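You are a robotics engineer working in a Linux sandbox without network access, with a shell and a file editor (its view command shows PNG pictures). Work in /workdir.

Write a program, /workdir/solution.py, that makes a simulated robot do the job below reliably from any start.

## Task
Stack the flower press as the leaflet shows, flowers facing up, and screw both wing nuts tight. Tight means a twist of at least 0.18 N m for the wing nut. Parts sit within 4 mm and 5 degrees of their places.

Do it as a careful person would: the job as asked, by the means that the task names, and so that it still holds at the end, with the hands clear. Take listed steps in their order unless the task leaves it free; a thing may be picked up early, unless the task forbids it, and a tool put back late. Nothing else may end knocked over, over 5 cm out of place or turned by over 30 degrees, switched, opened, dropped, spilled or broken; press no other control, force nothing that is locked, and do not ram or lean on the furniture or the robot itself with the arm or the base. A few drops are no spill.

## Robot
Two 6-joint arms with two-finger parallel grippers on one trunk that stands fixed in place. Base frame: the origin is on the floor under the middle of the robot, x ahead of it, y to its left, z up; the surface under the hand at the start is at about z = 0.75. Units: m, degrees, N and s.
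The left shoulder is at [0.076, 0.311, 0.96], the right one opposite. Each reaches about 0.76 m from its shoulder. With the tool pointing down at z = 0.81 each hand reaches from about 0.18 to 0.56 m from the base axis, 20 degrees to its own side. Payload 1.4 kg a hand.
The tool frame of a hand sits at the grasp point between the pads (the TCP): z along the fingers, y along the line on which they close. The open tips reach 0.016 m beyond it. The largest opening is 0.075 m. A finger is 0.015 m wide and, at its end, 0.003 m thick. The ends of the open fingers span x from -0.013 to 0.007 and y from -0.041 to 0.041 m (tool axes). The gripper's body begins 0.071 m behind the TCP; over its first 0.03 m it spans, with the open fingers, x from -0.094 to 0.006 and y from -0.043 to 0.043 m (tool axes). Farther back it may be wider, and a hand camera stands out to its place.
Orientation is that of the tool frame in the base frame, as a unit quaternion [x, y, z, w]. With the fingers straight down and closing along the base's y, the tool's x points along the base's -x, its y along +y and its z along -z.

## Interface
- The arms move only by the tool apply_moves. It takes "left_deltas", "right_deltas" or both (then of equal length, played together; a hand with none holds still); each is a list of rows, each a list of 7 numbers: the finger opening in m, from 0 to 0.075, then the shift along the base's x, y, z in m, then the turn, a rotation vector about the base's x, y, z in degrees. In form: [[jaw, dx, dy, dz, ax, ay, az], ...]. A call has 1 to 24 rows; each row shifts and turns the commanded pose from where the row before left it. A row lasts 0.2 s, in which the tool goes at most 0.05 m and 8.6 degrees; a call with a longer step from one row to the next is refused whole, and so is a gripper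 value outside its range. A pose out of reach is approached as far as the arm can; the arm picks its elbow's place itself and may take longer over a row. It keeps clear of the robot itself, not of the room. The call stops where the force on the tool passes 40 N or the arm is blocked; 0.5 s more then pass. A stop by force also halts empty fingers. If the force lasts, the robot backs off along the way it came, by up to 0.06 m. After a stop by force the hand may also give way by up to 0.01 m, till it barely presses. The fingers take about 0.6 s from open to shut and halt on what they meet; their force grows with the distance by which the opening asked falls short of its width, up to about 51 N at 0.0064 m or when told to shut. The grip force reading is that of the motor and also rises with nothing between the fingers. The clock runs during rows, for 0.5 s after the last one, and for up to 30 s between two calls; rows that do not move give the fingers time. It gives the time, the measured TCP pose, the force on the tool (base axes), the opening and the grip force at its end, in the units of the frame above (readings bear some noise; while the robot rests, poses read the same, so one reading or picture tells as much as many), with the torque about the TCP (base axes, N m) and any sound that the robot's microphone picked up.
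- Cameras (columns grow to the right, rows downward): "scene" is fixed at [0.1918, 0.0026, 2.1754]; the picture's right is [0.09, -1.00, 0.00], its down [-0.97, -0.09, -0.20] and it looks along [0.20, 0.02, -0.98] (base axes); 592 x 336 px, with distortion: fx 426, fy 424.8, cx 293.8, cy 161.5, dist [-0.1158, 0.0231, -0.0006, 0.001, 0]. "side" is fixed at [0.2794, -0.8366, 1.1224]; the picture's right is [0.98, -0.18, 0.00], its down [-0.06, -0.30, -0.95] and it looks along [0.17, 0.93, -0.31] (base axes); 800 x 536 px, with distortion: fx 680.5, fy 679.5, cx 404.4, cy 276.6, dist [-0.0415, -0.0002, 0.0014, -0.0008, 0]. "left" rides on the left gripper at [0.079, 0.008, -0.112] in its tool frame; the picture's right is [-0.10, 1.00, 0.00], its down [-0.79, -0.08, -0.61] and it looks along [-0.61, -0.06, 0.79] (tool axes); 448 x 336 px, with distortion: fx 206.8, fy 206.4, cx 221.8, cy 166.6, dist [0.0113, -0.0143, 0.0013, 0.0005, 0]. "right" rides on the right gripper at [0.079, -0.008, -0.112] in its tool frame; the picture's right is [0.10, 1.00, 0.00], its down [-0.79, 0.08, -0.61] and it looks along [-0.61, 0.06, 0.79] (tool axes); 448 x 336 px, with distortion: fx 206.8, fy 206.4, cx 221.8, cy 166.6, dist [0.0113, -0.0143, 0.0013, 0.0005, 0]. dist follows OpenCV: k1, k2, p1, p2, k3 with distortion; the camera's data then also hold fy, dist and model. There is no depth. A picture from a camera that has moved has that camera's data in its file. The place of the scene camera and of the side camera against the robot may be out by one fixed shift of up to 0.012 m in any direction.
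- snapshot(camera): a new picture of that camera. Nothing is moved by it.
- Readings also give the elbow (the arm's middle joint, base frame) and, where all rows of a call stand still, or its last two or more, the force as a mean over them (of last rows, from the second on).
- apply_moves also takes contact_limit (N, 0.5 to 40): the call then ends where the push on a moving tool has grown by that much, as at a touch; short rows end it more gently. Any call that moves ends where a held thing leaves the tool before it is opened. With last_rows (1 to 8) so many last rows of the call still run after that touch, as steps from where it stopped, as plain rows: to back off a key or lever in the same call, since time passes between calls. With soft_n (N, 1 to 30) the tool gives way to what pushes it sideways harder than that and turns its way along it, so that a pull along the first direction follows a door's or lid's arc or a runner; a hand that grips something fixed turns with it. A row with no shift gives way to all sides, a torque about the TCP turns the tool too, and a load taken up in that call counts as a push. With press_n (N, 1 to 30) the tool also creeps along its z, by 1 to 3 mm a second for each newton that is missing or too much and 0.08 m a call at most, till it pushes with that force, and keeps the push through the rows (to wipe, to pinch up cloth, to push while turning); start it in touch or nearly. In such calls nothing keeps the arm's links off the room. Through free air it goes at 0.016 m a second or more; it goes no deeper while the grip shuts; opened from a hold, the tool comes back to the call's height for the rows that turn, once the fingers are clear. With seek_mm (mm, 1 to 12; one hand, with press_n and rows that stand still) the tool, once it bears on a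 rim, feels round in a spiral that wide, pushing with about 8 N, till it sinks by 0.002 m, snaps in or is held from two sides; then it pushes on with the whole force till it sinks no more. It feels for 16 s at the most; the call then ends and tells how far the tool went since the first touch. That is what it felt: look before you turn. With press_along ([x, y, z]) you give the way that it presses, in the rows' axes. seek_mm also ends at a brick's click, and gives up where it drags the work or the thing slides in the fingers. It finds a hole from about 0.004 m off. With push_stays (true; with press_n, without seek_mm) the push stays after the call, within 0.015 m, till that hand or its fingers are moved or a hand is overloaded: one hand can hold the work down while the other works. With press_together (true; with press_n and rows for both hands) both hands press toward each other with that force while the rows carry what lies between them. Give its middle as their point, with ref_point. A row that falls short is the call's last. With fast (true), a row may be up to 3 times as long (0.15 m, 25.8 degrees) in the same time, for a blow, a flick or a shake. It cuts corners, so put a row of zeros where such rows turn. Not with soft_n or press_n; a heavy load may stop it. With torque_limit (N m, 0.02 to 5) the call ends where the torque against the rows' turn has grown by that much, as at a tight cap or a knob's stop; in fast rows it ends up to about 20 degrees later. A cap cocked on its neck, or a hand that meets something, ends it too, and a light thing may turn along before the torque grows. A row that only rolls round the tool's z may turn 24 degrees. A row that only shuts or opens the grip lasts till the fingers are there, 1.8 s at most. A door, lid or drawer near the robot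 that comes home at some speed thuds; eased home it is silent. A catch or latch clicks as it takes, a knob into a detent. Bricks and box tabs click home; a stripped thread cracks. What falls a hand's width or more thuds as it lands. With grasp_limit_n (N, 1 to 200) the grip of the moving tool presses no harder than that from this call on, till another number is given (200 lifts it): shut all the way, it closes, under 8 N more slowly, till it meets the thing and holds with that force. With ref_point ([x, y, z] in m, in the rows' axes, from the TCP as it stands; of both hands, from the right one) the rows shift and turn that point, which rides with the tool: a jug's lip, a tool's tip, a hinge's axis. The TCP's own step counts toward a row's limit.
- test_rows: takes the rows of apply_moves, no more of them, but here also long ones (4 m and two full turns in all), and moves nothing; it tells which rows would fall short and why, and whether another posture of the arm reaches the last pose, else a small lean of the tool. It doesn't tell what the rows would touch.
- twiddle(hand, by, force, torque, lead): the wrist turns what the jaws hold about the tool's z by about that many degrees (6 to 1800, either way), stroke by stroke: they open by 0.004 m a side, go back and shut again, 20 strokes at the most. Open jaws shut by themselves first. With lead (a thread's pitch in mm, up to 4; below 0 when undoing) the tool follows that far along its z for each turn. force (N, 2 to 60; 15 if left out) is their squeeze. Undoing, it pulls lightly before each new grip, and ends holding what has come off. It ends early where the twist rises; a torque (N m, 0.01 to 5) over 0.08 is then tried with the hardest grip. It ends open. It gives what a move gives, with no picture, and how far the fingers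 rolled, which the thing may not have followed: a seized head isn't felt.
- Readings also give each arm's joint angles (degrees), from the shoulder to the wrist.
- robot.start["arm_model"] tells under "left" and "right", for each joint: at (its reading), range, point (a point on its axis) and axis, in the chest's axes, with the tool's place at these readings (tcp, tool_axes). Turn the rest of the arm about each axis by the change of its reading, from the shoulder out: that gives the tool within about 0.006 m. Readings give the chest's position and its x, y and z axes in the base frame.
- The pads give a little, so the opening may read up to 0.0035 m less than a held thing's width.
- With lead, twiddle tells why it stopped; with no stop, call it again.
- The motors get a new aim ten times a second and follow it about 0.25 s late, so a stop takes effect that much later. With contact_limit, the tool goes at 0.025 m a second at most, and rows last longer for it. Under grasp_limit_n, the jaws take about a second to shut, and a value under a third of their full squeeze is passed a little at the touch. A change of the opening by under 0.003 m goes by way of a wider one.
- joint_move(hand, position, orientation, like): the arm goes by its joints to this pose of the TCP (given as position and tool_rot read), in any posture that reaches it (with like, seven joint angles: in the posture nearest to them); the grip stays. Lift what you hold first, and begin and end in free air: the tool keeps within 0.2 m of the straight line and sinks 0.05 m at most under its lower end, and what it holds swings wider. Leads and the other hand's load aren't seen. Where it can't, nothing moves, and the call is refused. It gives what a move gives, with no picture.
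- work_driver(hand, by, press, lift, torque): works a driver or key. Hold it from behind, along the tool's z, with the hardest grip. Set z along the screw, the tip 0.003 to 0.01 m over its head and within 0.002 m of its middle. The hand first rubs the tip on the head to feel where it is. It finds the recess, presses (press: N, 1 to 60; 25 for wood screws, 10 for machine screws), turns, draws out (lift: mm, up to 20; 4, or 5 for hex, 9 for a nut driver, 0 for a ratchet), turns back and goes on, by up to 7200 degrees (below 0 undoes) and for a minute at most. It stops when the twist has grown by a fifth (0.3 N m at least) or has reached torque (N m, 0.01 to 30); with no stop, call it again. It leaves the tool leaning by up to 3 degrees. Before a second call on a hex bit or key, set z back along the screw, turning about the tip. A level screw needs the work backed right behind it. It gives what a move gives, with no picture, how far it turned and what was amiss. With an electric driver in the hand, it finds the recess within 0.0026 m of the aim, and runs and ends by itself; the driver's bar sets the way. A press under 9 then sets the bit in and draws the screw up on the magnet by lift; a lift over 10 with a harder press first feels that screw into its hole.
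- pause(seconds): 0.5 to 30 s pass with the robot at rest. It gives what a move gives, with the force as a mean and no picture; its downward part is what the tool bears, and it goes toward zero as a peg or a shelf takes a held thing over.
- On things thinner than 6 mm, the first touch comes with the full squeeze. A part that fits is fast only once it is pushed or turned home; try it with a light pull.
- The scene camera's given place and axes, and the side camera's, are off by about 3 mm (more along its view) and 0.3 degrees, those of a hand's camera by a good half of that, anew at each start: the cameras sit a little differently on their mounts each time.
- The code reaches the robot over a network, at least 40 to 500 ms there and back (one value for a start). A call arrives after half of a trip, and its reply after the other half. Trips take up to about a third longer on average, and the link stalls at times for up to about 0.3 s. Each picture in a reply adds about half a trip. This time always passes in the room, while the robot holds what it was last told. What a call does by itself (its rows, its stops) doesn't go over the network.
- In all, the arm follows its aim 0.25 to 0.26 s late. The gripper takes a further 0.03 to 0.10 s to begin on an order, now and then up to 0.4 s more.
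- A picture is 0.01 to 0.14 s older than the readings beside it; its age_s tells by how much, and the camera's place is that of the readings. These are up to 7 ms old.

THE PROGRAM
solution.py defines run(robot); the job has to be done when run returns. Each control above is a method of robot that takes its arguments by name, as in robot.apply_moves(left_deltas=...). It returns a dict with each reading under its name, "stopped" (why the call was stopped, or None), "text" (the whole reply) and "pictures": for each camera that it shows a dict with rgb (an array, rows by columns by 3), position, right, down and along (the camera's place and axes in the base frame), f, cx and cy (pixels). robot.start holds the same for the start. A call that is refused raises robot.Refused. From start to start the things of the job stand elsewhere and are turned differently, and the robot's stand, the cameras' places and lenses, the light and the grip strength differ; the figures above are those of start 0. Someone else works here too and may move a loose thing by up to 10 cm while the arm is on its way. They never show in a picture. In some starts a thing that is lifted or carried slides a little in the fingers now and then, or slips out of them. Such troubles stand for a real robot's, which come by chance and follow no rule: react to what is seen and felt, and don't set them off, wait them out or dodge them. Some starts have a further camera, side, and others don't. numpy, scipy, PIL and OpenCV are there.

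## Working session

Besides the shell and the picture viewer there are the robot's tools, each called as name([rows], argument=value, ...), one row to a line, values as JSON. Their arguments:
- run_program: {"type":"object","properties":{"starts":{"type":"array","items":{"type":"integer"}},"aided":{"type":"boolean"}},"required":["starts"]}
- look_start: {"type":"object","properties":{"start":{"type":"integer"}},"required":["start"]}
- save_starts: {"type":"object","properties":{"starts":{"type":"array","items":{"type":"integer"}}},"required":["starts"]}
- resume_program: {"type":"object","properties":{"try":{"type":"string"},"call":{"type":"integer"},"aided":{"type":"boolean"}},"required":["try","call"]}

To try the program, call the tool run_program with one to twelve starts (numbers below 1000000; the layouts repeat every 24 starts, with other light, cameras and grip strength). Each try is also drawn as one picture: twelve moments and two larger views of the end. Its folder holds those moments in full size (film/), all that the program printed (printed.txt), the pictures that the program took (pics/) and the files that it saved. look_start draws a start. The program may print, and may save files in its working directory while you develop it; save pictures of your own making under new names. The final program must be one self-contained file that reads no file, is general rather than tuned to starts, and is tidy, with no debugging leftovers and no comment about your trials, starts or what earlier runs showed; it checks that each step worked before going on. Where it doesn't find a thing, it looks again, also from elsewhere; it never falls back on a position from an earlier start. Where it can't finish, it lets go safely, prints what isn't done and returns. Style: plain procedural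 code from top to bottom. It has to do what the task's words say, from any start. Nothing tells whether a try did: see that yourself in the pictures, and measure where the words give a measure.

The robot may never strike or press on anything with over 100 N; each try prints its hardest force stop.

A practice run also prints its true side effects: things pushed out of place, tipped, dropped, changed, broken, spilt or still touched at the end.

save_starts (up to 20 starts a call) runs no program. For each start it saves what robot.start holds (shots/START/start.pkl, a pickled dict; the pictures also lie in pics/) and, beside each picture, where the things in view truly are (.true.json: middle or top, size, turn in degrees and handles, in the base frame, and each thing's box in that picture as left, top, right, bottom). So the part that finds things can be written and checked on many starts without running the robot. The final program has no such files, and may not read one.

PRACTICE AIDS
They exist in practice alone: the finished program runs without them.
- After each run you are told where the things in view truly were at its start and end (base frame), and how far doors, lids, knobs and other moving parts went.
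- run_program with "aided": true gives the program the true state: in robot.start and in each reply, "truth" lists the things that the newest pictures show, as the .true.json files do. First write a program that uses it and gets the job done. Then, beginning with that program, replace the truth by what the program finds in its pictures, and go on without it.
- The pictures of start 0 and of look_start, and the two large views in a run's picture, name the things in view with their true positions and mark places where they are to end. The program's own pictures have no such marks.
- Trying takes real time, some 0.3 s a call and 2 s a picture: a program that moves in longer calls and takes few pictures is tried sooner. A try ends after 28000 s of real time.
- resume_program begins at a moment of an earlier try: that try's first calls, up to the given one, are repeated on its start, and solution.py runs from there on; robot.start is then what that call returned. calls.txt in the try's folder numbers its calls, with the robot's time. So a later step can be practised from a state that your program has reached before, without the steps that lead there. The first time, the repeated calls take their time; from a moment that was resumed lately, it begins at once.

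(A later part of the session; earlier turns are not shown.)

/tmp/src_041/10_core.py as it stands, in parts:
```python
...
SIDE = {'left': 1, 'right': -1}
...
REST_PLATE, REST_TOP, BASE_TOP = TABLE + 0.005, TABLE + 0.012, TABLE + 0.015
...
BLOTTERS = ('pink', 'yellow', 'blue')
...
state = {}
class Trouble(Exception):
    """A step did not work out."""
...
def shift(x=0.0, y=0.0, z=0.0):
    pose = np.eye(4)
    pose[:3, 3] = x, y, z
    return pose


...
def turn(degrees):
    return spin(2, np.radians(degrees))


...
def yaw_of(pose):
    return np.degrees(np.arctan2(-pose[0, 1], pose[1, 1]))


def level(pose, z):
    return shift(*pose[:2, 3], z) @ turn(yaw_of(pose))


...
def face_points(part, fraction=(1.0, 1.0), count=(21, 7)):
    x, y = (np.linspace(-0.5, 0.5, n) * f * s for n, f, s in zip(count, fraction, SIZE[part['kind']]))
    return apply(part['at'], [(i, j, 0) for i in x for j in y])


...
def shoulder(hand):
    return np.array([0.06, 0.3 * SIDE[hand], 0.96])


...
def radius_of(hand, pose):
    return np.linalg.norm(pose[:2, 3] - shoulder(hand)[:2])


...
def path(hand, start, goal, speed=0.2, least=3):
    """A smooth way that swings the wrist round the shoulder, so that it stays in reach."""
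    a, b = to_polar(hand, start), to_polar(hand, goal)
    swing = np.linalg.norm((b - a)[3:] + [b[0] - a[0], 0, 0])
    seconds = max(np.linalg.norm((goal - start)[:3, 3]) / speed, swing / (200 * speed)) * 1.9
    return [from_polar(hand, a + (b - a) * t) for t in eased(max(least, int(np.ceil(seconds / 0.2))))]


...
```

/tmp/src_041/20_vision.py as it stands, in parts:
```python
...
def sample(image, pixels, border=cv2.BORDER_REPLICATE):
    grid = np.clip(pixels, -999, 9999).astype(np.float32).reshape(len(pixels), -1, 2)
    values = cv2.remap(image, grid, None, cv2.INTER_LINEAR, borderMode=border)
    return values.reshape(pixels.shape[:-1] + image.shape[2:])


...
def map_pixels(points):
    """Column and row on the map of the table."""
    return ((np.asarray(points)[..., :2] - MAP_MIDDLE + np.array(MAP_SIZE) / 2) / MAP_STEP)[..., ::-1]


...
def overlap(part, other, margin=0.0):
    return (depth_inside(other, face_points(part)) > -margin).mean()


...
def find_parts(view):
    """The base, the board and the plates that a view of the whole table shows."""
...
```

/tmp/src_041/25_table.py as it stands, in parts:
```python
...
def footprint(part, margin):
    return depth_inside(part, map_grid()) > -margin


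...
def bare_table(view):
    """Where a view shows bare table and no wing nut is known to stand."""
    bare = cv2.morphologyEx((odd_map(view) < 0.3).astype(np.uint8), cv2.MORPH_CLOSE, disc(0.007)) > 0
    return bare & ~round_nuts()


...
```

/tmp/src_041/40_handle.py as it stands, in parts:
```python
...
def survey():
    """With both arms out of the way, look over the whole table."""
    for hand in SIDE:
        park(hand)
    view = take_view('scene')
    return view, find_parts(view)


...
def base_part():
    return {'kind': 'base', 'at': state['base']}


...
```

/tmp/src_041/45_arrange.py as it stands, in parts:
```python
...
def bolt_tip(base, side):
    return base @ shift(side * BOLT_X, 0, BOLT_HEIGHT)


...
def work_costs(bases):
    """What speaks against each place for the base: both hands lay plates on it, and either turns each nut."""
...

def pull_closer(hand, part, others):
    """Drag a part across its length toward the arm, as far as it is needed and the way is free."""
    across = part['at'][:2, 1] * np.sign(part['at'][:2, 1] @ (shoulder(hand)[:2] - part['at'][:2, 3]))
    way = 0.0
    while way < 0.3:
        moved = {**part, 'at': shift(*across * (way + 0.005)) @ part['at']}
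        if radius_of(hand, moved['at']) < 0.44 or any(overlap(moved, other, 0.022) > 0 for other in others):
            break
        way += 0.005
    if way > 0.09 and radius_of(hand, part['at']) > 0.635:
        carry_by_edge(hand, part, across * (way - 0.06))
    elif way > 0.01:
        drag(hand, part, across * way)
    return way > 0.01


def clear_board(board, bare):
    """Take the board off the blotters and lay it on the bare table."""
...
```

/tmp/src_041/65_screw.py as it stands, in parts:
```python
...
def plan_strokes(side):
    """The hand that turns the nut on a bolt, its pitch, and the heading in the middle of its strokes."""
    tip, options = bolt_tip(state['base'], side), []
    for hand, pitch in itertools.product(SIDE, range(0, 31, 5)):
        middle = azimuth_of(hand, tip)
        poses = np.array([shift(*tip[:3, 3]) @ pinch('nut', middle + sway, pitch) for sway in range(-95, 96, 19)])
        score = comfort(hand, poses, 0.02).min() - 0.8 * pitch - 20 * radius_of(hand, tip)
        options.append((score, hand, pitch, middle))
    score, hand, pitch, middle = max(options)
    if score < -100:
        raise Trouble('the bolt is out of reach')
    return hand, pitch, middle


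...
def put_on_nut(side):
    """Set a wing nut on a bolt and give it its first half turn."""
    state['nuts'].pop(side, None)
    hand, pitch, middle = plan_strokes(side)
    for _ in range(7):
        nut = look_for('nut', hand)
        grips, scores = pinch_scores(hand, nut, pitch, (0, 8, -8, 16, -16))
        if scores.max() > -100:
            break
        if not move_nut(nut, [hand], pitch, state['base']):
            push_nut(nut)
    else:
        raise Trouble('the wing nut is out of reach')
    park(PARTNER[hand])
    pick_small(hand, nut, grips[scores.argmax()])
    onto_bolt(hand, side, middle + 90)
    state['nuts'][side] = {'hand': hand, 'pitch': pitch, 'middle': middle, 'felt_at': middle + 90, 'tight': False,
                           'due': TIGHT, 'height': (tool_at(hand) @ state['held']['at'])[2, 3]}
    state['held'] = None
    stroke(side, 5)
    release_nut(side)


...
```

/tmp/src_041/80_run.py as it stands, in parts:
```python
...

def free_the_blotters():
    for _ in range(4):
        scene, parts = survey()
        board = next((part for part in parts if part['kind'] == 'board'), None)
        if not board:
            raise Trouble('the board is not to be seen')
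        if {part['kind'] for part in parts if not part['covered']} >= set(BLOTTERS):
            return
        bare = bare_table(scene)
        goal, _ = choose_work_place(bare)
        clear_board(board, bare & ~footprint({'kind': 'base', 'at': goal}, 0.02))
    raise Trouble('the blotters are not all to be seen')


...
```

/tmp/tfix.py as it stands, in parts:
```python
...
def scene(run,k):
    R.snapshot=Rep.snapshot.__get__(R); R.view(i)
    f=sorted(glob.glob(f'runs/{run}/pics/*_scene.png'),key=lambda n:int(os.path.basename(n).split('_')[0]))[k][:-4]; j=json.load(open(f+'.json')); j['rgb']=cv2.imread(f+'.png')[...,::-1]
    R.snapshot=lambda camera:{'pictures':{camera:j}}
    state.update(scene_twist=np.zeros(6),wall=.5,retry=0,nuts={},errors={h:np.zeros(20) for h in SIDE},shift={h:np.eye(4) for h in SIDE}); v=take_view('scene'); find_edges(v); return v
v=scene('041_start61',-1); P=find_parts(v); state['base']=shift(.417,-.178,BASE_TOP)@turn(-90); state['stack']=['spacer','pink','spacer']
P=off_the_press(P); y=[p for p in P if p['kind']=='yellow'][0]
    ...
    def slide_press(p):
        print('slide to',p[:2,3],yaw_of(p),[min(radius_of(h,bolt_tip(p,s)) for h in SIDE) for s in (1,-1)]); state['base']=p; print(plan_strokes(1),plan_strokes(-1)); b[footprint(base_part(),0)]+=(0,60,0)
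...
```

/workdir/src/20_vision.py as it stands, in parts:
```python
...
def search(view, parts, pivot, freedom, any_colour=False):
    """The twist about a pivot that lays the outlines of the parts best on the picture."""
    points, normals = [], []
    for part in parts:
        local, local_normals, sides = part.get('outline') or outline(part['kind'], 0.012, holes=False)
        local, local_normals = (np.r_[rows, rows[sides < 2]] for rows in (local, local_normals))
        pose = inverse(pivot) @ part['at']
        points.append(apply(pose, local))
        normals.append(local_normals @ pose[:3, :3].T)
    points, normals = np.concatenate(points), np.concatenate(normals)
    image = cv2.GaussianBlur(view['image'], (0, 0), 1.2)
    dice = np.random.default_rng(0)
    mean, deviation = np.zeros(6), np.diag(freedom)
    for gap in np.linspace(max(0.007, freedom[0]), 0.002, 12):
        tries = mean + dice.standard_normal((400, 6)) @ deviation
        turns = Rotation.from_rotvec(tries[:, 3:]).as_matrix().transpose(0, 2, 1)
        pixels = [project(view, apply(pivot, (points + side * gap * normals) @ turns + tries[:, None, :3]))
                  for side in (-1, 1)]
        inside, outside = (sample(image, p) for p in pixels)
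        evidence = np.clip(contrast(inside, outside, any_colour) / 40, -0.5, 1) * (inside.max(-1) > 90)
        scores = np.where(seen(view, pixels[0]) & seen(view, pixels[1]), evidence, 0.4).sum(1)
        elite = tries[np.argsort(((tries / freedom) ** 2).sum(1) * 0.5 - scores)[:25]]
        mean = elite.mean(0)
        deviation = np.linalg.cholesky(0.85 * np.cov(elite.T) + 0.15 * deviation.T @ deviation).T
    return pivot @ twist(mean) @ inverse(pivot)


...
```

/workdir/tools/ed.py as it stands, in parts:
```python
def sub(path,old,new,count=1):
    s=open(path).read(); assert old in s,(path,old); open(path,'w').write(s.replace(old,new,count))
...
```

View /workdir/view/a.png

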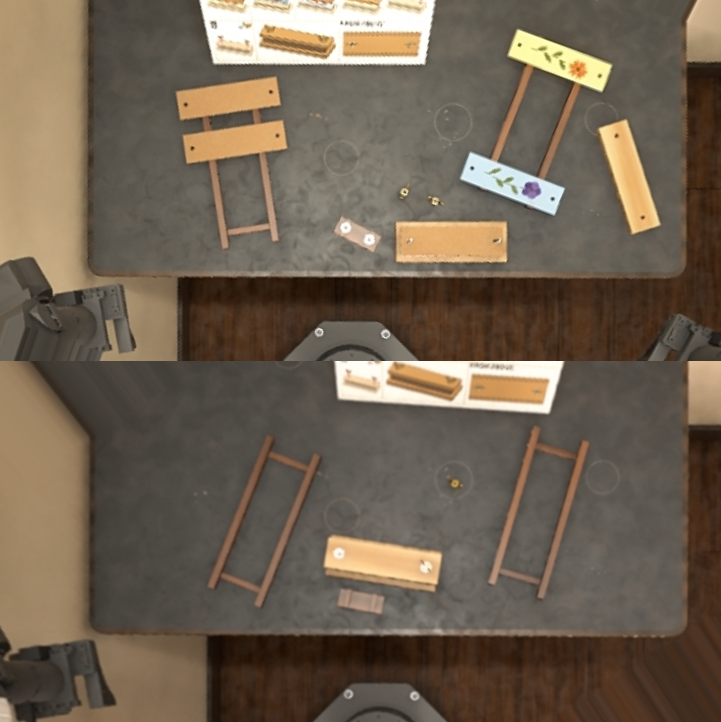

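```bash
cd /workdir; cat > /tmp/e5.py <<'E'
import sys; sys.path.insert(0,'tools')
from ed import *
sub('src/45_arrange.py','''def pull_closer(hand, part, others):
    """Drag a part across its length toward the arm, as far as it is needed and the way is free."""
    across = part['at'][:2, 1] * np.sign(part['at'][:2, 1] @ (shoulder(hand)[:2] - part['at'][:2, 3]))
    way = 0.0
    while way < 0.3:
        moved = {**part, 'at': shift(*across * (way + 0.005)) @ part['at']}
        if radius_of(hand, moved['at']) < 0.44 or any(overlap(moved, other, 0.022) > 0 for other in others):
            break
        way += 0.005
''','''def slide_into_reach():
    """Slide the press a little way over the bare table, to where the arms reach its bolts better."""
    taken = (~bare_table(survey()[0]) & ~footprint(base_part(), 0.015)).astype(np.float32)
    steps = np.linspace(-0.04, 0.04, 9)
    places = np.array([state['base'] @ shift(x, y) @ turn(yaw) for x in steps for y in steps for yaw in (-8, 0, 8)])
    points = np.array([face_points({'kind': 'base', 'at': place}) for place in places])
    slide_press(places[(work_costs(places) + 300 * sample(taken, map_pixels(points)).mean(1)).argmin()])
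    state['place'] = state['base']


def pulled(hand, part, way):
    """A part, moved so far across its length toward an arm."""
    toward = np.sign(part['at'][:2, 1] @ (shoulder(hand)[:2] - part['at'][:2, 3]))
    return {**part, 'at': shift(*part['at'][:2, 1] * toward * way) @ part['at']}


def pull_closer(hand, part, others):
    """Drag a part across its length toward the arm, as far as it is needed and the way is free."""
    across = (pulled(hand, part, 1)['at'] - part['at'])[:2, 3]
    way = 0.0
    while (way < 0.3 and radius_of(hand, pulled(hand, part, way + 0.005)['at']) >= 0.44
           and not any(overlap(pulled(hand, part, way + 0.022), other, 0.005) > 0 for other in others)):
        way += 0.005
''')
sub('src/80_run.py','''        clear_board(board, bare & ~footprint({'kind': 'base', 'at': goal}, 0.02))
''','''        for part in parts:
            hand = min(SIDE, key=lambda hand: radius_of(hand, part['at']))
            if part['kind'] in BLOTTERS and radius_of(hand, part['at']) > 0.55:
                bare &= ~footprint(pulled(hand, part, 0.055), 0) & ~footprint(pulled(hand, part, 0.11), 0)
        clear_board(board, bare & ~footprint({'kind': 'base', 'at': goal}, 0.02))
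''')
sub('src/80_run.py','''def free_the_blotters():
''','''def free_the_blotters():
    """Take the board off the blotters, and lay it clear of the base's place and of the way in of far blotters."""
''')
sub('src/65_screw.py','''    """The hand that turns the nut on a bolt, its pitch, and the heading in the middle of its strokes."""''','''    """The best way to turn the nut on a bolt: its score, the hand, its pitch, and the middle heading of its strokes."""''')
sub('src/65_screw.py','''    score, hand, pitch, middle = max(options)
    if score < -100:
        raise Trouble('the bolt is out of reach')
    return hand, pitch, middle
''','''    return max(options)
''')
sub('src/65_screw.py','''    hand, pitch, middle = plan_strokes(side)
''','''    if plan_strokes(side)[0] < -100:
        slide_into_reach()
    score, hand, pitch, middle = plan_strokes(side)
    if score < -100:
        raise Trouble('the bolt is out of reach')
''')
E
python3 /tmp/e5.py; python3 tools/lint.py; python3 /tmp/tfix.py
cat > /tmp/tboard.py <<'E'
exec(open('/tmp/tfix.py').read().split("v=scene('041_start61'")[0])
import re
class Done(Exception): pass
travel=lambda *a,**k:None; look_at=lambda *a:None; inspect=lambda h,b,g:b; pick_up=lambda *a:None
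def put_down(h,p): OUT.append((p[:2,3].round(3).tolist(),round(yaw_of(p)))); raise Done
def drag(*a): OUT.append('drag'); raise Done
for run in ['041_start%d'%n for n in (60,61,62,63,64,65,67,68,69,81,82)]+['040_start%d'%n for n in(54,55,56,59)]+['039_start%d'%n for n in range(48,54)]:
    v=scene(run,3); P=find_parts(v); survey=lambda:(v,P); state['stack']=[]; OUT=[]
    B=[p for p in P if p['kind']=='base']
    if not B: print(run,'no base'); continue
    state['base']=level(B[0]['at'],BASE_TOP); state['loose']['nut']=[{'kind':'nut','at':shift(.9,0,.758)}]
    keep=pulled
    for old in (1,0):
        pulled=(lambda h,p,w:p) if old else keep
        try: free_the_blotters(); OUT.append('free')
        except Done: pass
        except Trouble as e: OUT.append(str(e))
    print(run,OUT,[p['kind'] for p in P if p['kind'] in BLOTTERS],flush=True)
E
timeout 170 python3 /tmp/tboard.py
```

```text
unused []
long [] lines 2254
edge [-0.11212045  0.04276687] 0.11999999912849407
True [('blue', [0.531, -0.299]), ('spacer', [0.699, 0.261]), ('yellow', [0.774, -0.393]), ('spacer', [0.613, 0.249]), ('board', [0.544, -0.53])]
0.01 0.5208580383452789 (np.float64(-1010.4171607669056), 'left', 0, np.float64(-29.95142310266628))
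0 0.5122178809045264 (np.float64(-31.027877204461866), 'left', 10, np.float64(-30.50990152914985))
-0.01 0.5036280561364261 (np.float64(-26.969002408436346), 'left', 10, np.float64(-31.087487099905918))
-0.02 0.4950911838613032 (np.float64(-23.791975071503842), 'left', 10, np.float64(-31.685053809689734))
-0.04 0.4781876233823393 (np.float64(-14.671812923096518), 'left', 5, np.float64(-32.94384889998914))
slide to [ 0.47968746 -0.03255877] 81.0 [np.float64(0.49927954037873634), np.float64(0.44589349325940547)]
(np.float64(-25.27660043815739), 'left', 10, np.float64(-29.863012002266693)) (np.float64(-11.279067925685638), 'right', 0, np.float64(24.299456384134658))
0.26239657402038574
041_start60 [([0.624, -0.448], -6), ([0.624, -0.448], -6)] ['blue', 'pink']
041_start61 [([0.528, -0.536], 18), ([0.528, -0.536], 12)] ['yellow', 'pink']
041_start62 [([0.522, -0.512], -18), ([0.516, -0.512], -18)] ['yellow']
041_start63 [([0.486, -0.552], 0), ([0.486, -0.552], 0)] ['blue', 'pink']
041_start64 ['drag', 'drag'] ['blue', 'pink']
041_start65 [([0.594, -0.152], -30), ([0.594, -0.152], -30)] ['blue', 'pink', 'yellow']
041_start67 [([0.438, -0.448], 0), ([0.438, -0.448], 0)] ['blue', 'yellow', 'pink']
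041_start68 [([0.456, -0.416], 0), ([0.456, -0.416], 0)] ['blue', 'pink']
041_start69 [([0.462, -0.448], 0), ([0.486, -0.448], 0)] ['yellow', 'blue']
041_start81 [([0.63, -0.544], -6), ([0.63, -0.544], -6)] ['blue', 'pink']
041_start82 [([0.456, -0.32], 18), ([0.456, -0.32], 18)] ['yellow', 'blue']
040_start54 [([0.366, -0.448], 0), ([0.366, -0.448], 0)] ['yellow', 'blue']
040_start55 [([0.414, -0.488], -18), ([0.414, -0.488], -18)] ['blue', 'pink']
040_start56 [([0.504, -0.448], 0), ([0.504, -0.448], 0)] ['yellow', 'pink']
040_start59 [([0.48, -0.528], -18), ([0.48, -0.528], -18)] ['blue']
039_start48 [([0.474, -0.448], -6), ([0.468, -0.448], -6)] ['yellow', 'blue']
039_start49 [([0.474, -0.408], 0), ([0.492, -0.408], 0)] ['pink', 'yellow']
039_start50 [([0.468, -0.448], 0), ([0.486, -0.448], 0)] ['blue', 'yellow']
039_start51 ['free', 'free'] ['blue', 'pink', 'yellow']
039_start52 [([0.528, -0.448], 18), ([0.522, -0.448], 6)] ['yellow', 'blue']
039_start53 [([0.558, -0.456], 12), ([0.558, -0.456], 12)] ['blue', 'pink', 'yellow']
```

View /workdir/view/a.png

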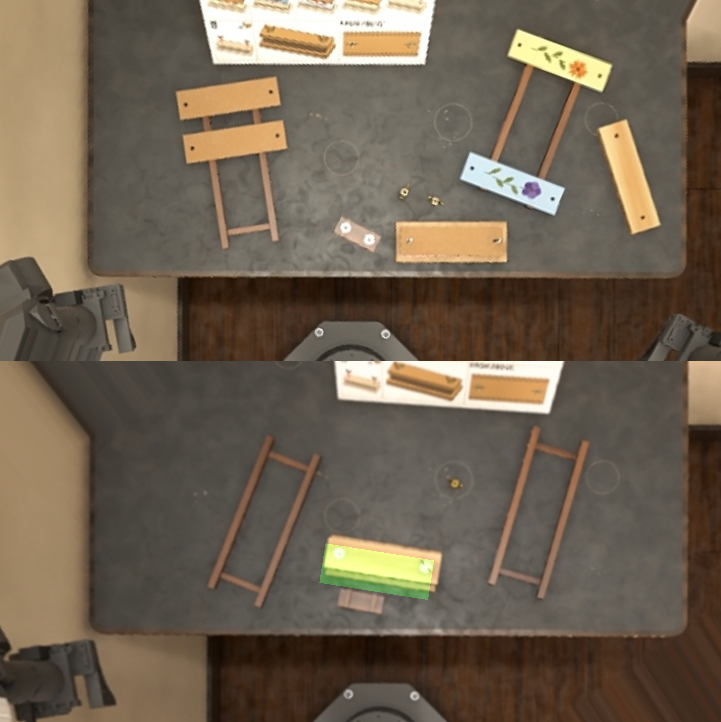

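```bash
cd /workdir; python3 - <<'E'
import sys; sys.path.insert(0,'tools')
from ed import *
sub('src/45_arrange.py','''    slide_press(places[(work_costs(places) + 300 * sample(taken, map_pixels(points)).mean(1)).argmin()])
''','''    radii = [max(min(radius_of(hand, bolt_tip(place, side)) for hand in SIDE) for side in (1, -1)) for place in places]
    slide_press(places[(radii + sample(taken, map_pixels(points)).mean(1)).argmin()])
''')
sub('src/45_arrange.py','~footprint(base_part(), 0.015)).astype','~footprint(base_part(), 0.011)).astype')
E
python3 tools/lint.py; python3 /tmp/tfix.py | tail -3; rm -rf /tmp/src_042; cp -r src /tmp/src_042; tools/build.sh final; cp solution.py /tmp/final_042.py; python3 - <<'E'
import builtins,dis,types
src=open('solution.py').read(); g={}; exec(compile(src,'s','exec'),g)
def walk(c):
    for i in dis.get_instructions(c):
        if i.opname in('LOAD_GLOBAL',) and i.argval not in g and not hasattr(builtins,i.argval): print('undefined',i.argval,c.co_name)
    for k in c.co_consts:
        if isinstance(k,types.CodeType): walk(k)
walk(compile(src,'s','exec'))
E
diff /tmp/final_041.py solution.py
```

```text
unused []
long [] lines 2255
slide to [ 0.4843805  -0.00292812] 89.0 [np.float64(0.4783914847209698), np.float64(0.47309817124907577)]
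(np.float64(-14.746236327320483), 'left', 5, np.float64(-27.101649867784676)) (np.float64(-13.461963424981516), 'right', 5, np.float64(26.633976850869168))
0.2634246349334717
2255 solution.py
1468a1469,1485
> def slide_into_reach():
>     """Slide the press a little way over the bare table, to where the arms reach its bolts better."""
>     taken = (~bare_table(survey()[0]) & ~footprint(base_part(), 0.011)).astype(np.float32)
>     steps = np.linspace(-0.04, 0.04, 9)
>     places = np.array([state['base'] @ shift(x, y) @ turn(yaw) for x in steps for y in steps for yaw in (-8, 0, 8)])
>     points = np.array([face_points({'kind': 'base', 'at': place}) for place in places])
>     radii = [max(min(radius_of(hand, bolt_tip(place, side)) for hand in SIDE) for side in (1, -1)) for place in places]
>     slide_press(places[(radii + sample(taken, map_pixels(points)).mean(1)).argmin()])
>     state['place'] = state['base']
> 
> 
> def pulled(hand, part, way):
>     """A part, moved so far across its length toward an arm."""
>     toward = np.sign(part['at'][:2, 1] @ (shoulder(hand)[:2] - part['at'][:2, 3]))
>     return {**part, 'at': shift(*part['at'][:2, 1] * toward * way) @ part['at']}
> 
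> 
1471c1488
<     across = part['at'][:2, 1] * np.sign(part['at'][:2, 1] @ (shoulder(hand)[:2] - part['at'][:2, 3]))
---
>     across = (pulled(hand, part, 1)['at'] - part['at'])[:2, 3]
1473,1476c1490,1491
<     while way < 0.3:
<         moved = {**part, 'at': shift(*across * (way + 0.005)) @ part['at']}
<         if radius_of(hand, moved['at']) < 0.44 or any(overlap(moved, other, 0.022) > 0 for other in others):
<             break
---
>     while (way < 0.3 and radius_of(hand, pulled(hand, part, way + 0.005)['at']) >= 0.44
>            and not any(overlap(pulled(hand, part, way + 0.022), other, 0.005) > 0 for other in others)):
1928c1943
<     """The hand that turns the nut on a bolt, its pitch, and the heading in the middle of its strokes."""
---
>     """The best way to turn the nut on a bolt: its score, the hand, its pitch, and the middle heading of its strokes."""
1935,1938c1950
<     score, hand, pitch, middle = max(options)
<     if score < -100:
<         raise Trouble('the bolt is out of reach')
<     return hand, pitch, middle
---
>     return max(options)
2080c2092,2096
<     hand, pitch, middle = plan_strokes(side)
---
>     if plan_strokes(side)[0] < -100:
>         slide_into_reach()
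>     score, hand, pitch, middle = plan_strokes(side)
>     if score < -100:
>         raise Trouble('the bolt is out of reach')
2169a2186
>     """Take the board off the blotters, and lay it clear of the base's place and of the way in of far blotters."""
2178a2196,2199
>         for part in parts:
>             hand = min(SIDE, key=lambda hand: radius_of(hand, part['at']))
>             if part['kind'] in BLOTTERS and radius_of(hand, part['at']) > 0.55:
>                 bare &= ~footprint(pulled(hand, part, 0.055), 0) & ~footprint(pulled(hand, part, 0.11), 0)
```

```bash
cd /workdir; ls; cmp solution.py /tmp/final_042.py && echo same; wc solution.py
```

```text
__pycache__
pics
probes
runs
shots
solution.py
src
start0
tools
view
same
  2255  13695 108854 solution.py
```

run_program(starts=[70,71,85,86])

```text
start 70: the program ran to its end; ended at 2165 s after 1085 calls; force stops 0; side effects: none; picture: runs/042_start70/film.png
truly, at the start (base frame, m): press base middle [0.497, 0.147, 0.778], turned -85.0 degrees; corrugated spacer middle [0.406, 0.446, 0.763], turned -92.0 degrees; pink flower blotter middle [0.427, -0.174, 0.763], turned -80.0 degrees; corrugated spacer middle [0.493, 0.442, 0.763], turned -92.0 degrees; yellow flower blotter middle [0.598, -0.144, 0.763], turned -80.0 degrees; corrugated spacer middle [0.58, 0.439, 0.763], turned -92.0 degrees; blue flower blotter middle [0.341, -0.189, 0.763], turned -80.0 degrees; corrugated spacer middle [0.667, 0.436, 0.763], turned -92.0 degrees; press board middle [0.606, -0.153, 0.77], turned 58.0 degrees; washer middle [0.354, 0.032, 0.764], turned -54.0 degrees; washer middle [0.384, -0.01, 0.764], turned -54.0 degrees; wing nut middle [0.412, 0.313, 0.758], turned 37.0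 degrees; wing nut middle [0.393, 0.133, 0.758], turned -177.0 degrees; washer rest middle [0.369, 0.011, 0.756], turned -54.0 degrees; drying rest middle [0.47, -0.166, 0.756], turned -80.0 degrees; drying rest middle [0.536, 0.441, 0.756], turned -92.0 degrees
truly, at the end (base frame, m): press base middle [0.478, 0.147, 0.778], turned -103.0 degrees; corrugated spacer middle [0.479, 0.146, 0.766], turned 77.0 degrees; pink flower blotter middle [0.479, 0.147, 0.769], turned -103.0 degrees; corrugated spacer middle [0.478, 0.145, 0.771], turned 77.0 degrees; yellow flower blotter middle [0.479, 0.147, 0.774], turned -103.0 degrees; corrugated spacer middle [0.477, 0.146, 0.776], turned 77.0 degrees; blue flower blotter middle [0.477, 0.146, 0.779], turned -103.0 degrees; corrugated spacer middle [0.478, 0.146, 0.781], turned 78.0 degrees; press board middle [0.478, 0.146, 0.789], turned 77.0 degrees; washer middle [0.459, 0.064, 0.795], turned -28.0 degrees; washer middle [0.496, 0.23, 0.795], turned -3.0 degrees; wing nut middle [0.459, 0.064, 0.805], turned 0.0 degrees; wing nut middle [0.497, 0.23, 0.805], turned -166.0 degrees; drying rest middle [0.536, 0.441, 0.756], turned -92.0 degrees
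A wing nut is tight: the wrist reads 0.50 N m
A wing nut is tight: the wrist reads 0.75 N m
A wing nut is tight: the wrist reads 0.52 N m
A wing nut is tight: the wrist reads 0.53 N m

start 71: the program ran to its end; ended at 2697 s after 1393 calls; force stops 0; side effects: none; picture: runs/042_start71/film.png
truly, at the start (base frame, m): press base middle [0.547, 0.144, 0.778], turned -62.0 degrees; corrugated spacer middle [0.36, 0.484, 0.763], turned -101.0 degrees; pink flower blotter middle [0.464, -0.147, 0.763], turned -100.0 degrees; corrugated spacer middle [0.446, 0.468, 0.763], turned -101.0 degrees; yellow flower blotter middle [0.636, -0.177, 0.763], turned -100.0 degrees; corrugated spacer middle [0.531, 0.452, 0.763], turned -101.0 degrees; blue flower blotter middle [0.378, -0.132, 0.763], turned -100.0 degrees; corrugated spacer middle [0.617, 0.436, 0.763], turned -101.0 degrees; press board middle [0.578, -0.202, 0.769], turned 67.0 degrees; washer middle [0.295, 0.129, 0.764], turned -69.0 degrees; washer middle [0.313, 0.08, 0.764], turned -69.0 degrees; wing nut middle [0.385, 0.261, 0.758], turned -22.0 degrees; wing nut middle [0.392, 0.127, 0.758], turned -86.0 degrees; washer rest middle [0.304, 0.104, 0.756], turned -69.0 degrees; drying rest middle [0.488, 0.46, 0.756], turned -101.0 degrees; drying rest middle [0.507, -0.154, 0.756], turned -100.0 degrees
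truly, at the end (base frame, m): press base middle [0.496, 0.184, 0.778], turned -107.0 degrees; corrugated spacer middle [0.495, 0.184, 0.766], turned 72.0 degrees; pink flower blotter middle [0.496, 0.185, 0.769], turned -108.0 degrees; corrugated spacer middle [0.496, 0.184, 0.771], turned 72.0 degrees; yellow flower blotter middle [0.496, 0.185, 0.774], turned -107.0 degrees; corrugated spacer middle [0.495, 0.184, 0.776], turned 73.0 degrees; blue flower blotter middle [0.496, 0.185, 0.779], turned -107.0 degrees; corrugated spacer middle [0.497, 0.183, 0.781], turned 73.0 degrees; press board middle [0.495, 0.185, 0.789], turned 73.0 degrees; washer middle [0.47, 0.104, 0.795], turned -35.0 degrees; washer middle [0.521, 0.265, 0.795], turned 162.0 degrees; wing nut middle [0.471, 0.103, 0.805], turned -16.0 degrees; wing nut middle [0.521, 0.266, 0.805], turned 19.0 degrees; drying rest middle [0.488, 0.46, 0.756], turned -101.0 degrees
While stacking the pink: the far end of the pink is not seen
While stacking the pink: the pink does not go on the bolt
While stacking the pink: the far end of the pink is not seen
While stacking the pink: the pink does not go on the bolt
While stacking the pink: the pink does not go on the bolt
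A wing nut is tight: the wrist reads 0.50 N m
A wing nut is tight: the wrist reads 0.50 N m
A wing nut is tight: the wrist reads 0.56 N m
A wing nut is tight: the wrist reads 0.67 N m

start 85: the program ran to its end; ended at 2065 s after 1104 calls; force stops 0; side effects: none; picture: runs/042_start85/film.png
truly, at the start (base frame, m): press base middle [0.634, -0.024, 0.778], turned -79.0 degrees; corrugated spacer middle [0.441, 0.224, 0.763], turned -81.0 degrees; pink flower blotter middle [0.614, -0.33, 0.763], turned -111.0 degrees; corrugated spacer middle [0.527, 0.237, 0.763], turned -81.0 degrees; yellow flower blotter middle [0.777, -0.392, 0.763], turned -111.0 degrees; corrugated spacer middle [0.613, 0.25, 0.763], turned -81.0 degrees; blue flower blotter middle [0.533, -0.299, 0.77], turned -111.0 degrees; corrugated spacer middle [0.699, 0.263, 0.763], turned -81.0 degrees; press board middle [0.532, -0.368, 0.769], turned 56.0 degrees; washer middle [0.444, 0.031, 0.764], turned -117.0 degrees; washer middle [0.421, -0.016, 0.764], turned -117.0 degrees; wing nut middle [0.516, -0.087, 0.758], turned -30.0 degrees; wing nut middle [0.498, -0.147, 0.758], turned 64.0 degrees; drying rest middle [0.57, 0.243, 0.756], turned -81.0 degrees
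truly, at the end (base frame, m): press base middle [0.417, -0.193, 0.778], turned -82.0 degrees; corrugated spacer middle [0.417, -0.192, 0.766], turned -82.0 degrees; pink flower blotter middle [0.417, -0.192, 0.769], turned -82.0 degrees; corrugated spacer middle [0.417, -0.193, 0.771], turned -82.0 degrees; yellow flower blotter middle [0.417, -0.192, 0.774], turned -82.0 degrees; corrugated spacer middle [0.417, -0.194, 0.776], turned -82.0 degrees; blue flower blotter middle [0.418, -0.192, 0.779], turned -82.0 degrees; corrugated spacer middle [0.417, -0.191, 0.781], turned -81.0 degrees; press board middle [0.417, -0.194, 0.789], turned 98.0 degrees; washer middle [0.405, -0.109, 0.795], turned 46.0 degrees; washer middle [0.429, -0.277, 0.795], turned 3.0 degrees; wing nut middle [0.405, -0.109, 0.805], turned 70.0 degrees; wing nut middle [0.43, -0.277, 0.805], turned 3.0 degrees; drying rest middle [0.568, 0.243, 0.756], turned -81.0 degrees
A wing nut is tight: the wrist reads 0.49 N m
A wing nut is tight: the wrist reads 0.47 N m
A wing nut is tight: the wrist reads 0.53 N m
A wing nut is tight: the wrist reads 0.53 N m

start 86: the program ran to its end; ended at 2486 s after 1239 calls; force stops 0; side effects: none; picture: runs/042_start86/film.png
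truly, at the start (base frame, m): press base middle [0.589, -0.072, 0.778], turned -172.0 degrees; corrugated spacer middle [0.455, 0.238, 0.763], turned -111.0 degrees; pink flower blotter middle [0.552, -0.34, 0.763], turned -106.0 degrees; corrugated spacer middle [0.536, 0.206, 0.763], turned -111.0 degrees; yellow flower blotter middle [0.719, -0.388, 0.763], turned -106.0 degrees; corrugated spacer middle [0.617, 0.175, 0.763], turned -111.0 degrees; blue flower blotter middle [0.468, -0.316, 0.763], turned -106.0 degrees; corrugated spacer middle [0.698, 0.143, 0.763], turned -111.0 degrees; press board middle [0.498, -0.387, 0.77], turned -18.0 degrees; washer middle [0.419, 0.026, 0.764], turned -101.0 degrees; washer middle [0.409, -0.025, 0.764], turned -101.0 degrees; wing nut middle [0.648, -0.186, 0.758], turned -119.0 degrees; wing nut middle [0.38, -0.121, 0.758], turned 124.0 degrees; washer rest middle [0.414, 0.0, 0.756], turned -101.0 degrees; drying rest middle [0.576, 0.191, 0.756], turned -111.0 degrees; drying rest middle [0.594, -0.352, 0.756], turned -106.0 degrees
truly, at the end (base frame, m): press base middle [0.503, -0.039, 0.778], turned -92.0 degrees; corrugated spacer middle [0.503, -0.04, 0.766], turned 88.0 degrees; pink flower blotter middle [0.503, -0.038, 0.769], turned -92.0 degrees; corrugated spacer middle [0.502, -0.039, 0.771], turned 88.0 degrees; yellow flower blotter middle [0.503, -0.039, 0.774], turned -92.0 degrees; corrugated spacer middle [0.502, -0.04, 0.776], turned 88.0 degrees; blue flower blotter middle [0.504, -0.038, 0.779], turned -92.0 degrees; corrugated spacer middle [0.503, -0.039, 0.781], turned 88.0 degrees; press board middle [0.503, -0.039, 0.789], turned 89.0 degrees; washer middle [0.505, 0.046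, 0.795], turned 145.0 degrees; washer middle [0.501, -0.124, 0.795], turned 5.0 degrees; wing nut middle [0.505, 0.046, 0.805], turned -175.0 degrees; wing nut middle [0.5, -0.124, 0.805], turned 50.0 degrees
A wing nut is tight: the wrist reads 0.50 N m
A wing nut is tight: the wrist reads 0.60 N m
A wing nut is tight: the wrist reads 0.61 N m
While trying a wing nut again: the fingers missed the nut
While trying a wing nut again: the fingers missed the nut
A wing nut is tight: the wrist reads 0.47 N m
```

```bash
cd /workdir; cmp solution.py /tmp/final_042.py && echo same; python3 tools/lint.py; for s in 70 71 85 86; do echo == $s; cat runs/042_start$s/printed.txt; done; grep -n "open(\|pickle\|truth\|imwrite\|\.save" solution.py
```

```text
same
unused []
long [] lines 2255
== 70
A wing nut is tight: the wrist reads 0.50 N m
A wing nut is tight: the wrist reads 0.75 N m
A wing nut is tight: the wrist reads 0.52 N m
A wing nut is tight: the wrist reads 0.53 N m
== 71
While stacking the pink: the far end of the pink is not seen
While stacking the pink: the pink does not go on the bolt
While stacking the pink: the far end of the pink is not seen
While stacking the pink: the pink does not go on the bolt
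While stacking the pink: the pink does not go on the bolt
A wing nut is tight: the wrist reads 0.50 N m
A wing nut is tight: the wrist reads 0.50 N m
A wing nut is tight: the wrist reads 0.56 N m
A wing nut is tight: the wrist reads 0.67 N m
== 85
A wing nut is tight: the wrist reads 0.49 N m
A wing nut is tight: the wrist reads 0.47 N m
A wing nut is tight: the wrist reads 0.53 N m
A wing nut is tight: the wrist reads 0.53 N m
== 86
A wing nut is tight: the wrist reads 0.50 N m
A wing nut is tight: the wrist reads 0.60 N m
A wing nut is tight: the wrist reads 0.61 N m
While trying a wing nut again: the fingers missed the nut
While trying a wing nut again: the fingers missed the nut
A wing nut is tight: the wrist reads 0.47 N m
```

View /workdir/runs/042_start85/film.png

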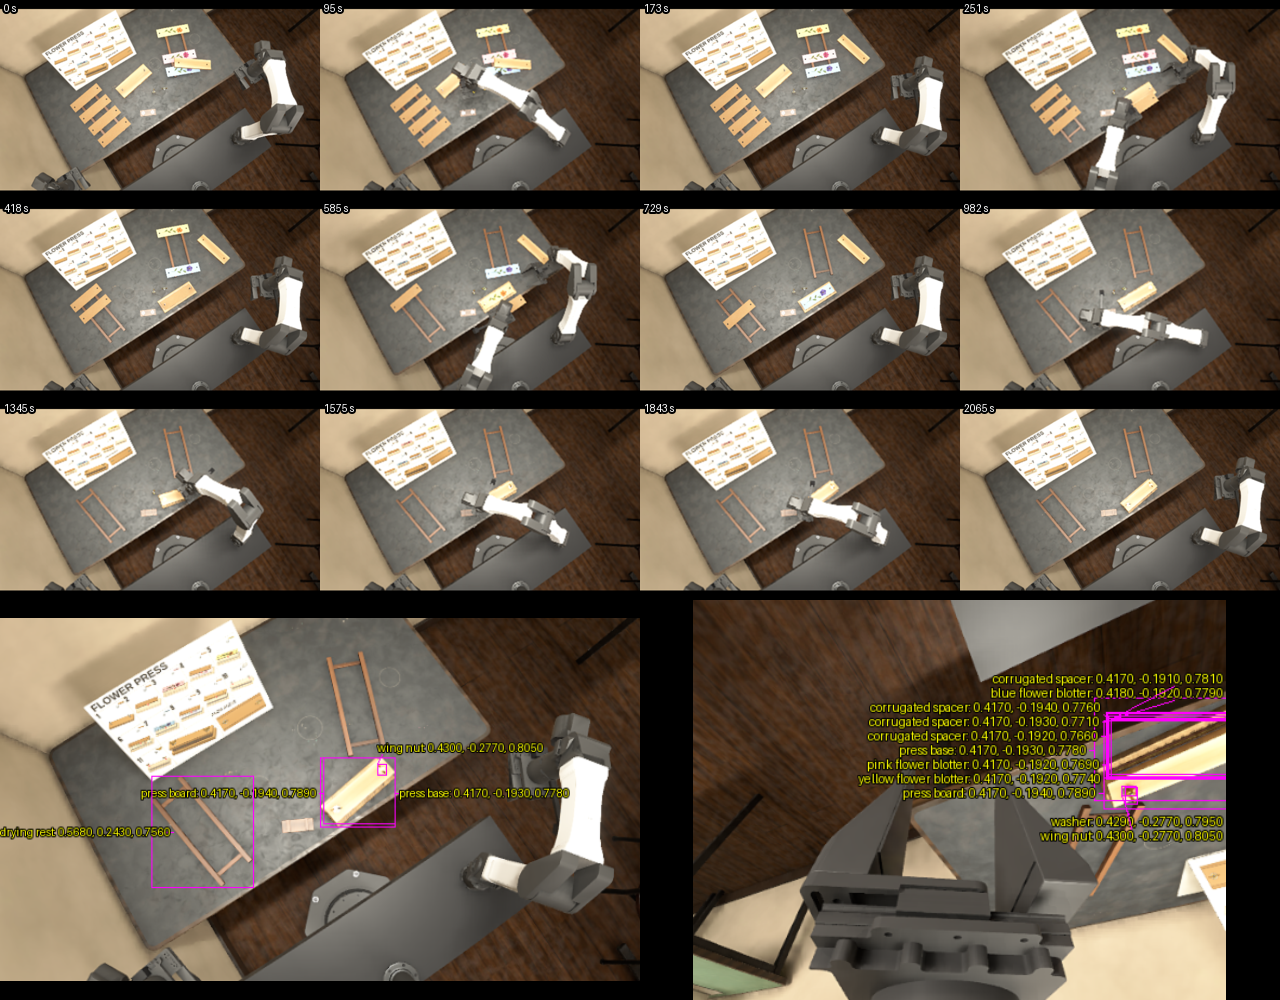

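View /workdir/runs/042_start86/film.png

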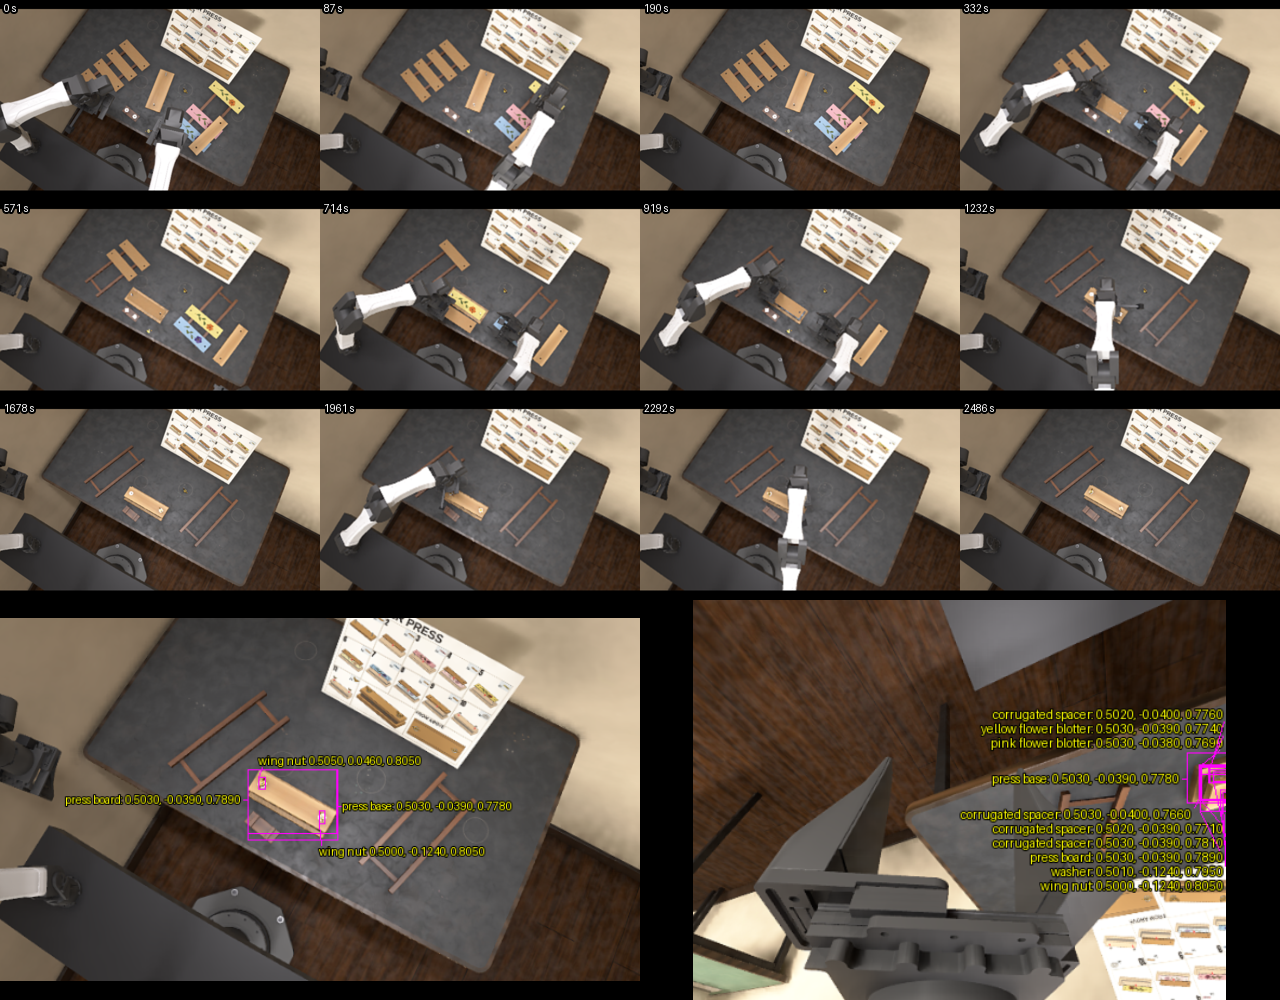

